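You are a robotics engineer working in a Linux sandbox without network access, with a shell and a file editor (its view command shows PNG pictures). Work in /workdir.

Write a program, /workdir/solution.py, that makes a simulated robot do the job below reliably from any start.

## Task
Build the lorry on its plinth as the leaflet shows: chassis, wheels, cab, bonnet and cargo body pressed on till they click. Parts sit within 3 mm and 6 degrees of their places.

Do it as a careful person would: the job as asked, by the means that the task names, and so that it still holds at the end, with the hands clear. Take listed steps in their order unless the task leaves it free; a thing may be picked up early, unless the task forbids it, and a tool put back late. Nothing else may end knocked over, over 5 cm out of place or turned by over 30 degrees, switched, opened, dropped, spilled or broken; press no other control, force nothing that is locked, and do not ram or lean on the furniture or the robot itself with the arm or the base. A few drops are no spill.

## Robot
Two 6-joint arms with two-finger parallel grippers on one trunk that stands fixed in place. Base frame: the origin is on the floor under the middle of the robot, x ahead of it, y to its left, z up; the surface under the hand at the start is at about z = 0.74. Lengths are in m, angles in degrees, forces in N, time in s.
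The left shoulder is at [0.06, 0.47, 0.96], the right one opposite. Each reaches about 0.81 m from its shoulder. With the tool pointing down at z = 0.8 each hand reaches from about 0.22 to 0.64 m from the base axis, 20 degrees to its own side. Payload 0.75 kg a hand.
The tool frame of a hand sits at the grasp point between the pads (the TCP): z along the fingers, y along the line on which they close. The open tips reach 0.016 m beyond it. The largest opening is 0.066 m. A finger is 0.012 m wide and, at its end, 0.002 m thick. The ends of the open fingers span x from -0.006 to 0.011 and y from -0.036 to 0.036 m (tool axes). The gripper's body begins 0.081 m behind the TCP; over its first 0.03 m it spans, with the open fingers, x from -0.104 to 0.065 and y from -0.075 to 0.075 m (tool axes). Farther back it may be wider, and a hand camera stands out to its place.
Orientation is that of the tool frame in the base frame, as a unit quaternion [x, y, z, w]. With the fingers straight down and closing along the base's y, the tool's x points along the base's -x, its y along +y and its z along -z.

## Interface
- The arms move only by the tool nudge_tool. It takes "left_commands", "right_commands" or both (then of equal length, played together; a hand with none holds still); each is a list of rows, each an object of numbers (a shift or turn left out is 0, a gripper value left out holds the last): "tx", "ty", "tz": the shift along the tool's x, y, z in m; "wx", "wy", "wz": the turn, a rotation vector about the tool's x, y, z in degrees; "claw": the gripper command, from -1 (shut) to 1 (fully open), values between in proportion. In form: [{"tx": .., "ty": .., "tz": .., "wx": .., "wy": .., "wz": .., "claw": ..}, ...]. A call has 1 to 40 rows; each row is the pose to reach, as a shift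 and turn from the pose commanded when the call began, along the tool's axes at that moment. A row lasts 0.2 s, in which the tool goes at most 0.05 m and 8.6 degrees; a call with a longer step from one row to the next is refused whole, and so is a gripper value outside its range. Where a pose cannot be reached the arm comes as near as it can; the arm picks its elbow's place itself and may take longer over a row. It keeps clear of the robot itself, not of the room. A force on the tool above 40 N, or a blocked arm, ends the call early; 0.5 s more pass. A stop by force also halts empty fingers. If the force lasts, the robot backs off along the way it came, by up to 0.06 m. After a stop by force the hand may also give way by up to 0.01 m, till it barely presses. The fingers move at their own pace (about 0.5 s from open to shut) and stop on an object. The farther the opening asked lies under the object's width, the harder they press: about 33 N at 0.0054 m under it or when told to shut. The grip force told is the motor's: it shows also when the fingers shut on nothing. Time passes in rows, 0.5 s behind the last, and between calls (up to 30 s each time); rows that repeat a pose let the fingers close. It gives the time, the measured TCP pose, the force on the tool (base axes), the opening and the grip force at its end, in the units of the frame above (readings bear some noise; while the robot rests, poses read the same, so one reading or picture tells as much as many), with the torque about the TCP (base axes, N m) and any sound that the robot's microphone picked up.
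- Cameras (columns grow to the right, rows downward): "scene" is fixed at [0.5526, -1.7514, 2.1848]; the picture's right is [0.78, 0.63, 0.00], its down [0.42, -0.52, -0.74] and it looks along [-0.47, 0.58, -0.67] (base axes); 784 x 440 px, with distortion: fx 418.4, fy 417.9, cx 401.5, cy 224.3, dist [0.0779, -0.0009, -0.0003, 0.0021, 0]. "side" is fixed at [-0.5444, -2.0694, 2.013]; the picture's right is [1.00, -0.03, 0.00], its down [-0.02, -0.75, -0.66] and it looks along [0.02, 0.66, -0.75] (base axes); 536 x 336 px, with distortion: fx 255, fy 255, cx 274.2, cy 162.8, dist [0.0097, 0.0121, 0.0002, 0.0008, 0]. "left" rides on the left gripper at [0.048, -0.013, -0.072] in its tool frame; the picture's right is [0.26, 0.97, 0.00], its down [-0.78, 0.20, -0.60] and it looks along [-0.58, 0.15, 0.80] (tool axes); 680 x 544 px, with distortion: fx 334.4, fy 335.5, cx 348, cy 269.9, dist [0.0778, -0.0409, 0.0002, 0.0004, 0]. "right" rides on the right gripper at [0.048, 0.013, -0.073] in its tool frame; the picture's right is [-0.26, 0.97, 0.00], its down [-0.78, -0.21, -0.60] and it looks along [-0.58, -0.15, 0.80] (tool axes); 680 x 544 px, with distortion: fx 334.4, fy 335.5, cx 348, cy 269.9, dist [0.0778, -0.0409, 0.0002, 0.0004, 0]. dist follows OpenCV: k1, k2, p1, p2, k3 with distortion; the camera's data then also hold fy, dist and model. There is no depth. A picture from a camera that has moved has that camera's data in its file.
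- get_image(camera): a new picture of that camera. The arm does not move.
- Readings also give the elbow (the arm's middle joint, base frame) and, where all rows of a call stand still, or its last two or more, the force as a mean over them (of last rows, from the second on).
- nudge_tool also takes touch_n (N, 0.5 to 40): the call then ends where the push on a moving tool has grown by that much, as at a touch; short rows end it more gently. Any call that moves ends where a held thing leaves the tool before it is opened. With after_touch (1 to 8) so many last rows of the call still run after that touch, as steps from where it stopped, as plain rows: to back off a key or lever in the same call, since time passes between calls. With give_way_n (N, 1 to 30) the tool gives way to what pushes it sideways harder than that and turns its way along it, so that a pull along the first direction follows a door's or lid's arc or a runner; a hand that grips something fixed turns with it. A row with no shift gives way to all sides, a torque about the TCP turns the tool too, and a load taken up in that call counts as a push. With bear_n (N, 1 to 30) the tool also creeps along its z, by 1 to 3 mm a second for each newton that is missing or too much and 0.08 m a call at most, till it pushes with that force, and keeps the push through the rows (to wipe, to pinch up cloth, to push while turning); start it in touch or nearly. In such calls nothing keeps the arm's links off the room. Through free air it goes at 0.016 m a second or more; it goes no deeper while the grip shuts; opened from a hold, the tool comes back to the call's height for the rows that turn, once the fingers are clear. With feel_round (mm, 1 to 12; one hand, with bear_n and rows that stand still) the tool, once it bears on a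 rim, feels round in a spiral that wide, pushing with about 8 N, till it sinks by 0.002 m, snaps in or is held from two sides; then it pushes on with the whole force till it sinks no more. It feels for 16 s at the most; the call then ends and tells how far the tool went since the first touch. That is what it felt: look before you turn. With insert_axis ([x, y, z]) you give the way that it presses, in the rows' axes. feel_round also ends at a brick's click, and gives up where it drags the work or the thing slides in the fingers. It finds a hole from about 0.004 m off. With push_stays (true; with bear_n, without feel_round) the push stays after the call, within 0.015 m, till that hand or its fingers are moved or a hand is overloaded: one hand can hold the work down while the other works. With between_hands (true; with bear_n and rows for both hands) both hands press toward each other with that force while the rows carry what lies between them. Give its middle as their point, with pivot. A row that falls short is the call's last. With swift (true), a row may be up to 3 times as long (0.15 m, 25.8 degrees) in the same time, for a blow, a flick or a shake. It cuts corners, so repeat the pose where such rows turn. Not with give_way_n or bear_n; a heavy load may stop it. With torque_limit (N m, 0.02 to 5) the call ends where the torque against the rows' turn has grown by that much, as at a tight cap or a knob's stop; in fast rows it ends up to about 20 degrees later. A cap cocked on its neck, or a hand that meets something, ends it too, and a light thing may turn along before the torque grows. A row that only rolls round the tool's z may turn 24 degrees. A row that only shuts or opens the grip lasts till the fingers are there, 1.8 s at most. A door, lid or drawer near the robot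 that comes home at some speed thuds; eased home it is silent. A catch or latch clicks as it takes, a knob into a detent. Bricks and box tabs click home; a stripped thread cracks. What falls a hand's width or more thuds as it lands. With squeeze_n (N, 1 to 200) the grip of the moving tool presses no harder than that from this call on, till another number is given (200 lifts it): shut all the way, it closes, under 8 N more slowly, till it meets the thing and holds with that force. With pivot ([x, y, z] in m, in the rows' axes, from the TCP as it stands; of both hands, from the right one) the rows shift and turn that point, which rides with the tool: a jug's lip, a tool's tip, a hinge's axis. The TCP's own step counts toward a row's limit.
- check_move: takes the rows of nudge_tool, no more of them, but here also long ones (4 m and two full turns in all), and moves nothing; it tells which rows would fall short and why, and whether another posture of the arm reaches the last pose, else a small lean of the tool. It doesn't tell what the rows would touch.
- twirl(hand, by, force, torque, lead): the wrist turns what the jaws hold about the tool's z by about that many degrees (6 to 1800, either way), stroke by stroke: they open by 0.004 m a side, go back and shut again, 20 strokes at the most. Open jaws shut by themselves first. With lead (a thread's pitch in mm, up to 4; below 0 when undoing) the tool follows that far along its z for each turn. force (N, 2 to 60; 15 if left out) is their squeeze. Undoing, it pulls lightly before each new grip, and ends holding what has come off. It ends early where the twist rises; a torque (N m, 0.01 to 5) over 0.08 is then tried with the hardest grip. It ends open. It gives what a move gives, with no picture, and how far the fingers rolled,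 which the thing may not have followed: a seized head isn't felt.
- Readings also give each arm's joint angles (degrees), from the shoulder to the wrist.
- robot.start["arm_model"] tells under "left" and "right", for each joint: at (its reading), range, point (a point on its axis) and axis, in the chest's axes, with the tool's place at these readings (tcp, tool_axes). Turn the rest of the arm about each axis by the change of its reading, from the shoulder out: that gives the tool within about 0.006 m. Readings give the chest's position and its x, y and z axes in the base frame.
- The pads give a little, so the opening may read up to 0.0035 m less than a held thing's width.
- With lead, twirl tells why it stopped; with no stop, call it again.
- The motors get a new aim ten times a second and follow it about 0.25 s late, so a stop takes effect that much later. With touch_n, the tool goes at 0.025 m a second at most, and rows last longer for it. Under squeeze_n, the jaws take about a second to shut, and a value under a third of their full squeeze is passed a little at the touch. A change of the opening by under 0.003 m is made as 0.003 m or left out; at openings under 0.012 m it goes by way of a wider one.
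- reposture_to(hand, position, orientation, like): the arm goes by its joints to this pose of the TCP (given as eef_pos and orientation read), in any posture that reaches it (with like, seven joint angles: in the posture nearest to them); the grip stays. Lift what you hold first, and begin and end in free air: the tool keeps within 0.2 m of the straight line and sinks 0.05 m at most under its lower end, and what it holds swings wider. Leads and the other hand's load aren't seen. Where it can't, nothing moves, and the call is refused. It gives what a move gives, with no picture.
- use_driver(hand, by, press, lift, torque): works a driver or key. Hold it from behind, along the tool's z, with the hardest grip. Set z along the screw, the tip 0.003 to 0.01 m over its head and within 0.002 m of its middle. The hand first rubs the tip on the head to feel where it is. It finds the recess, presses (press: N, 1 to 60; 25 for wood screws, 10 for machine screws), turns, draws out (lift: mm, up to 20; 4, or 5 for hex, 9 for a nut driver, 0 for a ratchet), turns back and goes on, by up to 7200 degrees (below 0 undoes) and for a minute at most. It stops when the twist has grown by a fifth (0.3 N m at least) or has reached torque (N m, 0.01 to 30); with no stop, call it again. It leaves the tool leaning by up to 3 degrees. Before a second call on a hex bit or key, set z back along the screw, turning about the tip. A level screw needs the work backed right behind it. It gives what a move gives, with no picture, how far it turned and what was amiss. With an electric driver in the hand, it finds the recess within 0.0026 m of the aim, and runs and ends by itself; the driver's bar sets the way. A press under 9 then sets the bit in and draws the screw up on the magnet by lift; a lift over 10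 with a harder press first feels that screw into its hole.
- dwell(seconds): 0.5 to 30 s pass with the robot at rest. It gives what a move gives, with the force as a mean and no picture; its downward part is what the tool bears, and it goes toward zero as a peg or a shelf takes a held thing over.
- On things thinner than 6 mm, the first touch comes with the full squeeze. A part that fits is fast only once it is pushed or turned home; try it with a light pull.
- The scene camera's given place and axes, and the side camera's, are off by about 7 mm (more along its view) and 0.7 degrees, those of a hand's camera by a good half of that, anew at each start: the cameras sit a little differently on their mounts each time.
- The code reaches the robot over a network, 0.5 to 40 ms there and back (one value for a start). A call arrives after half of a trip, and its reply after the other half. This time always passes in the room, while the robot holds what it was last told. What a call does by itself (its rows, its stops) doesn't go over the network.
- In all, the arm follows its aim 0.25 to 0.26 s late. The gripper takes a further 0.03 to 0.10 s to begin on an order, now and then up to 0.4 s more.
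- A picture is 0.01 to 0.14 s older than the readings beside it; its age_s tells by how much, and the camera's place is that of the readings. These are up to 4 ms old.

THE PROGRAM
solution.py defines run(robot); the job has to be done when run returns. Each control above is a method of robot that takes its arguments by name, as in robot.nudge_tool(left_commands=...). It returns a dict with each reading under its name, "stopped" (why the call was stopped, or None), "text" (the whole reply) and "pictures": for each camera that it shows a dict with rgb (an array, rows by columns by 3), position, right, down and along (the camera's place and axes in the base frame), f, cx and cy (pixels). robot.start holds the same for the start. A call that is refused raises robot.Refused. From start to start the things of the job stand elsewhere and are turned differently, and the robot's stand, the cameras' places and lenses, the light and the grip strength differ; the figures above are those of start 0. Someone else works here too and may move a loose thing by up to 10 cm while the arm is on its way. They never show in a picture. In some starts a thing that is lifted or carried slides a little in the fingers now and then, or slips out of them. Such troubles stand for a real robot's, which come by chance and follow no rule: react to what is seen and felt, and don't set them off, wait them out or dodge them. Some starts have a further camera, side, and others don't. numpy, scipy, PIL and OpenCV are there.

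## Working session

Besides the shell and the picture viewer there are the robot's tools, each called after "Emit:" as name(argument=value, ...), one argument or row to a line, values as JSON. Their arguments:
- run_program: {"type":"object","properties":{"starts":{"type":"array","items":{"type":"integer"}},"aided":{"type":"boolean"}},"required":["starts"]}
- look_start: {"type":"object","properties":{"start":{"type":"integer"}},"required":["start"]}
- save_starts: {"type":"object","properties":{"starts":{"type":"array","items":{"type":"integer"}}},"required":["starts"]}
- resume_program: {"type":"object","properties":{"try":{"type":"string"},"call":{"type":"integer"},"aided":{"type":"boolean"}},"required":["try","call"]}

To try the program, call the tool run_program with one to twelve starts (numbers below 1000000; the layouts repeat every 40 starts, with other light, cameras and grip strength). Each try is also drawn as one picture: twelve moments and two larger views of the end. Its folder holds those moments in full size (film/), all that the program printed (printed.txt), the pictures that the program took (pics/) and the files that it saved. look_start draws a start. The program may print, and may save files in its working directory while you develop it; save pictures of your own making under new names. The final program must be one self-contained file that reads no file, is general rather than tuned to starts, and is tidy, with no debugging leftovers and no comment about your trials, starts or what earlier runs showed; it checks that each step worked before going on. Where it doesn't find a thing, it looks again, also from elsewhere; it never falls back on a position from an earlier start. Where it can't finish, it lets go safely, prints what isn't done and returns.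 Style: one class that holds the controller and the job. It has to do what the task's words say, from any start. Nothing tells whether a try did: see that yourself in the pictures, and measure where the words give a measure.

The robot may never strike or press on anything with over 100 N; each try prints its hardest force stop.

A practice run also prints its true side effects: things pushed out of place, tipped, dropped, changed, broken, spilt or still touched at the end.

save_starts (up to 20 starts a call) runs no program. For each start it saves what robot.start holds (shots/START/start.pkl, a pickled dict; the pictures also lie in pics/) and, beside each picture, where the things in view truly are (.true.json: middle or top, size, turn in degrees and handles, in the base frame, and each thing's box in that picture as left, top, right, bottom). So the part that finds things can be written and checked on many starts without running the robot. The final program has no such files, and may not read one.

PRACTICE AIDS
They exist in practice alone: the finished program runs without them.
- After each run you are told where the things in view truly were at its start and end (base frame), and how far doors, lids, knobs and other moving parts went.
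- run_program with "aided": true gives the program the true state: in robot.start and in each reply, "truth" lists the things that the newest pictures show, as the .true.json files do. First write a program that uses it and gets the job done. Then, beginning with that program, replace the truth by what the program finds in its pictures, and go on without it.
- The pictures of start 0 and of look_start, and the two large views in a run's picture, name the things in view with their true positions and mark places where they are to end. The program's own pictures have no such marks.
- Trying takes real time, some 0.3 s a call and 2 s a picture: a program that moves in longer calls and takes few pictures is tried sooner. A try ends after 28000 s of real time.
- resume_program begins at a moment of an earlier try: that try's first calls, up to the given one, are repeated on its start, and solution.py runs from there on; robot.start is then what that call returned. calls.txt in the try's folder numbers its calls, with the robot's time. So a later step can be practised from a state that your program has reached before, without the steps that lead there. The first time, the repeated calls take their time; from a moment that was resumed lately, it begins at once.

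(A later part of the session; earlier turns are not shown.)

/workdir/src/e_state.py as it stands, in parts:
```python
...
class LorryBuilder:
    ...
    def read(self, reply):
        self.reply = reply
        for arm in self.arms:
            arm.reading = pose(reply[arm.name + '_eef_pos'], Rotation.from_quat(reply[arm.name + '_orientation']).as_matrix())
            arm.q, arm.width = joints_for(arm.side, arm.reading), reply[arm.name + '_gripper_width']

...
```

```bash
cd /workdir && cat src/g_move.py dev/t_survey.py dev/build.py dev/fake.py dev/truth.py
```

```text
    # ------------------------------------------------------------ moving

    def play(self, tracks, **options):
        """Sends (arm, commanded poses) tracks in step; tells whether they ran to their end."""
        for begin in range(0, max(len(poses) for _, poses in tracks), 40):
            end, rows = min(begin + 40, max(len(poses) for _, poses in tracks)), {}
            for arm, poses in tracks:
                poses = [poses[min(k, len(poses) - 1)] for k in range(begin, end)]
                shifts = [gap(arm.command, T) * ([1] * 3 + [180 / np.pi] * 3) for T in poses]
                rows[arm.name + '_commands'] = [dict(zip(('tx', 'ty', 'tz', 'wx', 'wy', 'wz'), map(float, v)), claw=arm.claw)
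                                                for v in shifts]
                arm.command = poses[-1]
            self.read(self.robot.nudge_tool(**rows, **options))
            self.sounds += ' '.join(line for line in self.reply['text'].splitlines() if 'click' in line)
            if 'now the measured one' in self.reply['text'] or self.reply['stopped']:
                for arm, _ in tracks:
                    arm.command, arm.adrift = arm.reading, True
                return not self.reply['stopped']
        return True

    def lead(self, arm, q, drift):
        """How far the command has to lead soft joints that drift up (1), down (-1) or not at all."""
        falling, rising = arm.lag[:, None] - np.array([[[0, 0.85, 0.2, 0.2, 0.2, 0]], [[0, 0.3, 0.2, 0.2, 0.2, 0]]]) * gravity_load(arm.side, q)
        return (rising + falling) / 2 + drift * (rising - falling) / 2

    def track(self, arm, waypoints, pace):
        """Commanded poses that take the readings through the waypoints, and the joints' drift at the end."""
        path = [arm.q]
        for q in waypoints:
            line = np.linspace(path[-1], q, 9)
            tools = forward(arm.side, line).tool
            strides = np.array([gap(A, B) for A, B in zip(tools, tools[1:])]).reshape(-1, 2, 3)
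            path += list(np.linspace(path[-1], q, int(8 * (np.linalg.norm(strides, axis=2) / [0.032, 0.11]).max() / pace) + 2)[1:])
        drifts = [np.zeros(6)]
        for change in np.diff(path, axis=0):
            drifts.append(np.clip(drifts[-1] + change / 0.1, -1, 1))
        path, drifts = np.array(path[1:] + path[-1:] * 2), np.array(drifts[1:] + drifts[-1:] + drifts[:1])
        return self.bridged(arm.command, forward(arm.side, path + self.lead(arm, path, drifts)).tool), drifts[-2]

    @staticmethod
    def bridged(start, poses):
        """The poses, with others in between wherever a row would be too long."""
        rows = [start]
        for T in poses:
            last, v = rows[-1], gap(rows[-1], T)
            count = int(max(np.linalg.norm(v[:3]) / 0.048, np.linalg.norm(v[3:]) / 0.145)) + 1
            rows += [last @ step(v * k / count) for k in range(1, count + 1)]
        return rows[1:]

    def follow(self, arm, waypoints, pace=1.0, learn=True):
        poses, drift = self.track(arm, waypoints, pace)
        if not self.play([(arm, poses)]):
            raise Setback(self.reply['stopped'])
        if learn:
            arm.lag += 0.3 * np.clip(waypoints[-1] - arm.q, -0.4, 0.4) * np.array([drift == -1, drift == 1])

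    def line(self, arm, T, start=None):
        """Waypoints of the straight way to T."""
        start = self.tool(arm) if start is None else start
        v = gap(start, T)
        count = int(np.linalg.norm(v[:3]) / 0.012) + 1
        return list(self.joints(arm, np.array([start @ step(v * k / count) for k in range(1, count + 1)])))

    def settle(self, arm, T, within=0.0007):
        """Goes straight to a pose nearby, and corrects until the readings agree."""
        for _ in range(4):
            error = gap(self.tool(arm), T)
            if np.linalg.norm(error[:3]) < within and np.linalg.norm(error[3:]) < within * 12:
                return
            self.follow(arm, self.line(arm, T), 0.4)

    def open_to(self, arm, width, **options):
        arm.claw = float(np.clip(2 * width / FULL_OPENING - 1, -1, 1))
        return self.play([(arm, [arm.command] * 2)], **options)

    def park(self, arm):
        """Takes an arm out of the way; there, an absolute move makes its commanded pose known again."""
        if arm.command is not None and np.abs(arm.q - PARK).max() > 4:
            self.travel(arm, PARK)
        if arm.adrift:
            arm.command, arm.adrift = forward(arm.side, PARK).tool, False
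            self.read(self.robot.reposture_to(hand=arm.name, position=arm.command[:3, 3].tolist(), like=np.insert(PARK, 2, 0).tolist(),
                                              orientation=Rotation.from_matrix(arm.command[:3, :3]).as_quat().tolist()))

    # ------------------------------------------------------------ keeping clear

    def obstacles(self, but=()):
        return [self.table, self.platform, self.leaflet] + self.items(but)

    def hand_balls(self, width):
        """The hand as balls in the tool's axes; they grow with the distance from the fingertips."""
        finger = self.finger_skin + Y * width / 2
        points = np.vstack([finger, finger * [1, -1, 1], self.hand_skin])
        return points, np.interp(-points[:, 2], [0.0, 0.04, 0.1], [0, 0.002, 0.006])

    def room(self, arm, q, width, items, limit=0.008, load=None):
        """The least gap between the items and an arm, with a load (shape, pose in the hand), at each of many readings."""
        chain = forward(arm.side, q + self.misreading(arm, q))
        points, radii = self.hand_balls(width)
        if load:
            extra = apply(load[1], load[0].points[load[0].lottery < 0.25])
            points, radii = np.vstack([points, extra]), np.r_[radii, np.zeros(len(extra))]
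        points = points @ np.swapaxes(chain.tool[:, :3, :3], 1, 2) + chain.tool[:, None, :3, 3]
        forearm = np.linspace(chain.points[:, 2], chain.points[:, 3], 8, axis=1)
        return np.minimum(clearance(items, points, radii, limit), clearance(items, forearm, np.full(8, 0.04), limit))

    def travel(self, arm, q):
        """Goes to a reading by the lowest route that is clear, lifting the arm from the shoulder as far as needed."""
        items, load = self.obstacles([arm.held]), arm.held and (arm.held.form, arm.held.T)
        best = None
        for height in (0, 0.05, 0.1, 0.16, 0.22):
            top = max(self.tool(arm)[2, 3], self.tool(arm, q)[2, 3]) + height
            route = [arm.q] + [self.raised(arm, end, top) for end in (arm.q, q) if height] + [q]
            path = np.vstack([np.linspace(a, b, int(np.abs(b - a).max() / 3) + 2) for a, b in zip(route, route[1:])])
            gaps = self.room(arm, path, arm.width, items, 0.025, load)
            tips = self.tool(arm, path)[:, :3, 3]
            wanted = np.minimum(*[gaps[k] - 0.002 + 0.15 * np.linalg.norm(tips - tips[k], axis=1) for k in (0, -1)])
            spare = (gaps - np.minimum(wanted, 0.024)).min()
            if best is None or spare > best[0]:
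                best = spare, gaps.min() - min(gaps[0], gaps[-1], 0.002), route
            if spare > 0:
                break
        if best[1] < -0.001:
            raise Setback('no clear way')
        self.follow(arm, best[2][1:])

    def raised(self, arm, q, level):
        """A reading with the tool above where it is at q: straight above as far as it reaches, then from the shoulder."""
        T = self.tool(arm, q)
        for share in (1, 0.7, 0.4, 0):
            higher = self.joints(arm, pose(Z * share * (level - T[2, 3])) @ T)
            if joint_room(higher) > -3 and np.abs(higher - q).max() < 50:
                break
        reach = np.hypot(T[0, 3] - 0.06, T[1, 3] - 0.47 * arm.side)
        return higher - np.eye(6)[1] * np.degrees((1 - share) * (level - T[2, 3]) / reach)

    def face(self, arm, target, along, distance, turned=0.0):
        """Travels so that the camera looks at a point, as nearly along a direction and from a distance as it can."""
        lens = pose(rotation=turn(X, 16))
        directions = [unit(turn(axis, lean) @ along) for axis in (X, Y, X + Y, X - Y) for lean in (-30, -15, 15, 30)] + [unit(along)]
        tools, costs = [], []
        for direction in directions:
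            aimed = Rotation.align_vectors([direction], [Z])[0].as_matrix()
            for scale in (1, 0.8, 1.25):
                tools += [pose(target - direction * distance * scale, aimed @ turn(Z, roll)) @ inverse(arm.mount @ lens)
                          for roll in range(0, 360, 15)]
                costs += [(1 - direction @ unit(along)) * 2500 + abs(scale - 1) * 300] * 24
        q = self.joints(arm, np.array(tools))
        costs = costs + 0.7 * np.abs(q[:, 3]) + 0.5 * np.abs(q[:, 5] - turned) + 1e4 * (joint_room(q) < 4)
        items, load = self.obstacles([arm.held]), arm.held and (arm.held.form, arm.held.T)
        for some in np.array_split(np.argsort(costs)[:(costs < 1e4).sum()], 20):
            clear = some[self.room(arm, q[some], arm.width, items, 0.03, load) > 0.029] if len(some) else some
            if len(clear):
                return self.travel(arm, q[clear[0]])
        raise Setback('no place to look from')
def run(robot):
    import pickle, time
    raw = []
    get = robot.get_image
    b = LorryBuilder(robot)
    look = b.look
    class R:
        def __getattr__(s, k): return getattr(robot, k)
        def get_image(s, camera):
            r = get(camera=camera); raw.append((camera, r['pictures'][camera], {k: v for k, v in b.reply.items() if k != 'pictures'})); return r
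    b.robot = R()
    t = time.time(); c = time.process_time()
    try:
        views = b.survey()
        np.set_printoptions(precision=2, suppress=True, linewidth=200)
        for arm in b.arms: print(arm.name, np.degrees(arm.calibration[:12]), arm.calibration[12:15] * 1e3, np.degrees(arm.calibration[15:]))
        for body in b.bodies: print(body.kind, (body.T[:3, 3] * 1e3).round(1), round(np.degrees(np.arctan2(body.T[1, 0], body.T[0, 0])), 1), round(body.score, 2))
    finally:
        print('real', time.time() - t, 'cpu', time.process_time() - c, 'clock', t)
        pickle.dump(raw, open('raw.pkl', 'wb'))
import glob,sys
def source(extra=None):
    s=''.join(open(f).read() for f in sorted(glob.glob('/workdir/src/*.py')))
    return s+('\n\n'+open(extra).read() if extra else '')
def load(g):
    for k in (0,): exec(compile(source(),'/tmp/built.py','exec'),g); open('/tmp/built.py','w').write(source())
if __name__=='__main__':
    open('/workdir/solution.py','w').write(source(sys.argv[1] if len(sys.argv)>1 else None))
"""kinematic stand-in for the robot: checks rows, no pictures"""
import pickle,numpy as np
class Fake:
    def __init__(s,g,start):
        s.g=g; s.start=pickle.load(open(f'/workdir/shots/{start%40}/start.pkl','rb')); s.r={k:v for k,v in s.start.items() if k!='pictures'}; s.t=0; s.calls=0
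        s.cmd={h:g['pose'](s.r[h+'_eef_pos'],g['Rotation'].from_quat(s.r[h+'_orientation']).as_matrix()) for h in('left','right')}
    def put(s,h,T):
        g=s.g; s.cmd[h]=T; side=1 if h=='left' else -1; q=g['joints_for'](side,T)
        if np.abs(g['gap'](g['forward'](side,q).tool,T)).max()>1e-3 or q[4]<2: print('  FAKE: unreachable',h,q.round())
        q=q-np.array([0,-.78,0,0,0,0])+np.array([0,.575,.2,.2,.2,0])*g['gravity_load'](side,q); T=g['forward'](side,q).tool
        s.r[h+'_eef_pos']=list(T[:3,3]); s.r[h+'_orientation']=list(g['Rotation'].from_matrix(T[:3,:3]).as_quat())
    def reply(s): s.calls+=1; return dict(s.r,stopped=None,text='',time=s.t)
    def reposture_to(s,hand,position,orientation,like=None):
        s.put(hand,s.g['pose'](position,s.g['Rotation'].from_quat(orientation).as_matrix())); s.t+=3; return s.reply()
    def nudge_tool(s,left_commands=None,right_commands=None,**o):
        g=s.g
        for h,rows in (('left',left_commands),('right',right_commands)):
            if not rows: continue
            assert len(rows)<=40; T0=P=s.cmd[h]
            for r in rows:
                T=T0@g['step'](np.r_[[r[k] for k in('tx','ty','tz')],np.radians([r[k] for k in('wx','wy','wz')])]); v=g['gap'](P,T); P=T
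                assert np.linalg.norm(v[:3])<=0.05 and np.degrees(np.linalg.norm(v[3:]))<=8.6,v
                s.put(h,T); s.r[h+'_gripper_width']=max((r['claw']+1)*0.033,getattr(s,'held',{}).get(h,0))
            n=len(rows)
        s.t+=n*.2+.5; return s.reply()
import json,glob,numpy as np
def truth(s):
    seen={}
    for f in glob.glob(f'/workdir/shots/{s%40}/pics/*.true.json'):
        d=json.load(open(f))
        if isinstance(d,dict): d=next(v for v in d.values() if isinstance(v,list))
        for t in d or []: seen[(t['name'],tuple(t['centre']))]=t
    return list(seen.values())
if __name__=='__main__':
    np.set_printoptions(linewidth=200,suppress=True,precision=3); T={}
    for s in range(40):
        for t in truth(s): T.setdefault(t['name'],[]).append([s]+t['centre'])
    for n,v in T.items():
        v=np.array(v); print(n,len(v),v[:,1:].min(0),v[:,1:].max(0))
    print([tuple(map(float,x)) for x in np.array(T['oil drum']) if x[2]<-0.37 or x[2]>0.0 or x[3]<0.762])
```

```bash
cd /workdir && python3 dev/build.py dev/t_survey.py && python3 -c "import ast;ast.parse(open('solution.py').read())"
```

```text
(no output)
```

Emit:
run_program(
  starts=[5],
)

```text
start 5: the program ran to its end; ended at 82 s after 30 calls; force stops 0; side effects: none; picture: runs/009_start5/film.png
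truly, at the start (base frame, m): slate plinth middle [0.4, 0.106, 0.768], turned -94.0 degrees; lorry engine middle [0.267, 0.415, 0.765], turned 78.0 degrees; lorry radiator middle [0.383, 0.549, 0.762], turned 7.0 degrees; lorry seat middle [0.477, 0.524, 0.77], turned -55.0 degrees; lorry seat middle [0.459, 0.432, 0.77], turned -45.0 degrees; steering column middle [0.458, 0.373, 0.767], turned -90.0 degrees; lorry windscreen middle [0.549, -0.204, 0.767], turned -88.0 degrees; cab roof middle [0.522, -0.083, 0.756], turned -88.0 degrees; lorry fuel tank middle [0.532, 0.493, 0.763], turned -90.0 degrees; oil drum middle [0.452, -0.076, 0.769], turned -115.0 degrees; oil drum middle [0.266, -0.22, 0.769], turned 68.0 degrees; tailgate middle [0.507, -0.206, 0.761], turned -88.0 degrees; lorry chassis middle [0.408, 0.267, 0.764], turned -90.0 degrees; lorry cab middle [0.528, 0.385, 0.787], turned -90.0 degrees; lorry bonnet middle [0.377, 0.401, 0.773], turned -90.0 degrees; cargo body middle [0.284, -0.067, 0.772], turned -2.0 degrees
truly, at the end (base frame, m): slate plinth middle [0.4, 0.106, 0.768], turned -94.0 degrees; lorry engine middle [0.267, 0.415, 0.765], turned 78.0 degrees; lorry radiator middle [0.383, 0.549, 0.762], turned 7.0 degrees; lorry seat middle [0.477, 0.524, 0.77], turned -55.0 degrees; lorry seat middle [0.459, 0.432, 0.77], turned -45.0 degrees; steering column middle [0.458, 0.373, 0.767], turned -90.0 degrees; lorry windscreen middle [0.549, -0.204, 0.767], turned -88.0 degrees; cab roof middle [0.522, -0.083, 0.756], turned -88.0 degrees; lorry fuel tank middle [0.532, 0.493, 0.763], turned -90.0 degrees; oil drum middle [0.452, -0.076, 0.769], turned -115.0 degrees; oil drum middle [0.266, -0.22, 0.769], turned 68.0 degrees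; tailgate middle [0.507, -0.206, 0.761], turned -88.0 degrees; lorry chassis middle [0.408, 0.267, 0.764], turned -90.0 degrees; lorry cab middle [0.528, 0.385, 0.787], turned -90.0 degrees; lorry bonnet middle [0.377, 0.401, 0.773], turned -90.0 degrees; cargo body middle [0.284, -0.067, 0.772], turned -2.0 degrees
left [ 0.97  0.19 -0.06 -3.3  -0.29 -0.07  0.    0.   -0.24 -0.03 -0.01  0.  ] [-1.88  1.01  1.72] [-0.22  0.12 -0.44]
right [ 1.11  0.48 -0.19 -2.44 -0.67 -3.83  0.   -0.1  -0.23  0.13 -0.01  0.  ] [-0.51 -0.69 -3.7 ] [0.18 0.21 0.24]
left mat [410.5 377.7 740. ] -0.0 0.56
right mat [ 409.2 -191.   740.1] 2.5 0.52
plinth [400.9 108.  740. ] -4.1 0.6
real 85.02490878105164 cpu 6.0088844980000005 clock 1798813604.1198945
```

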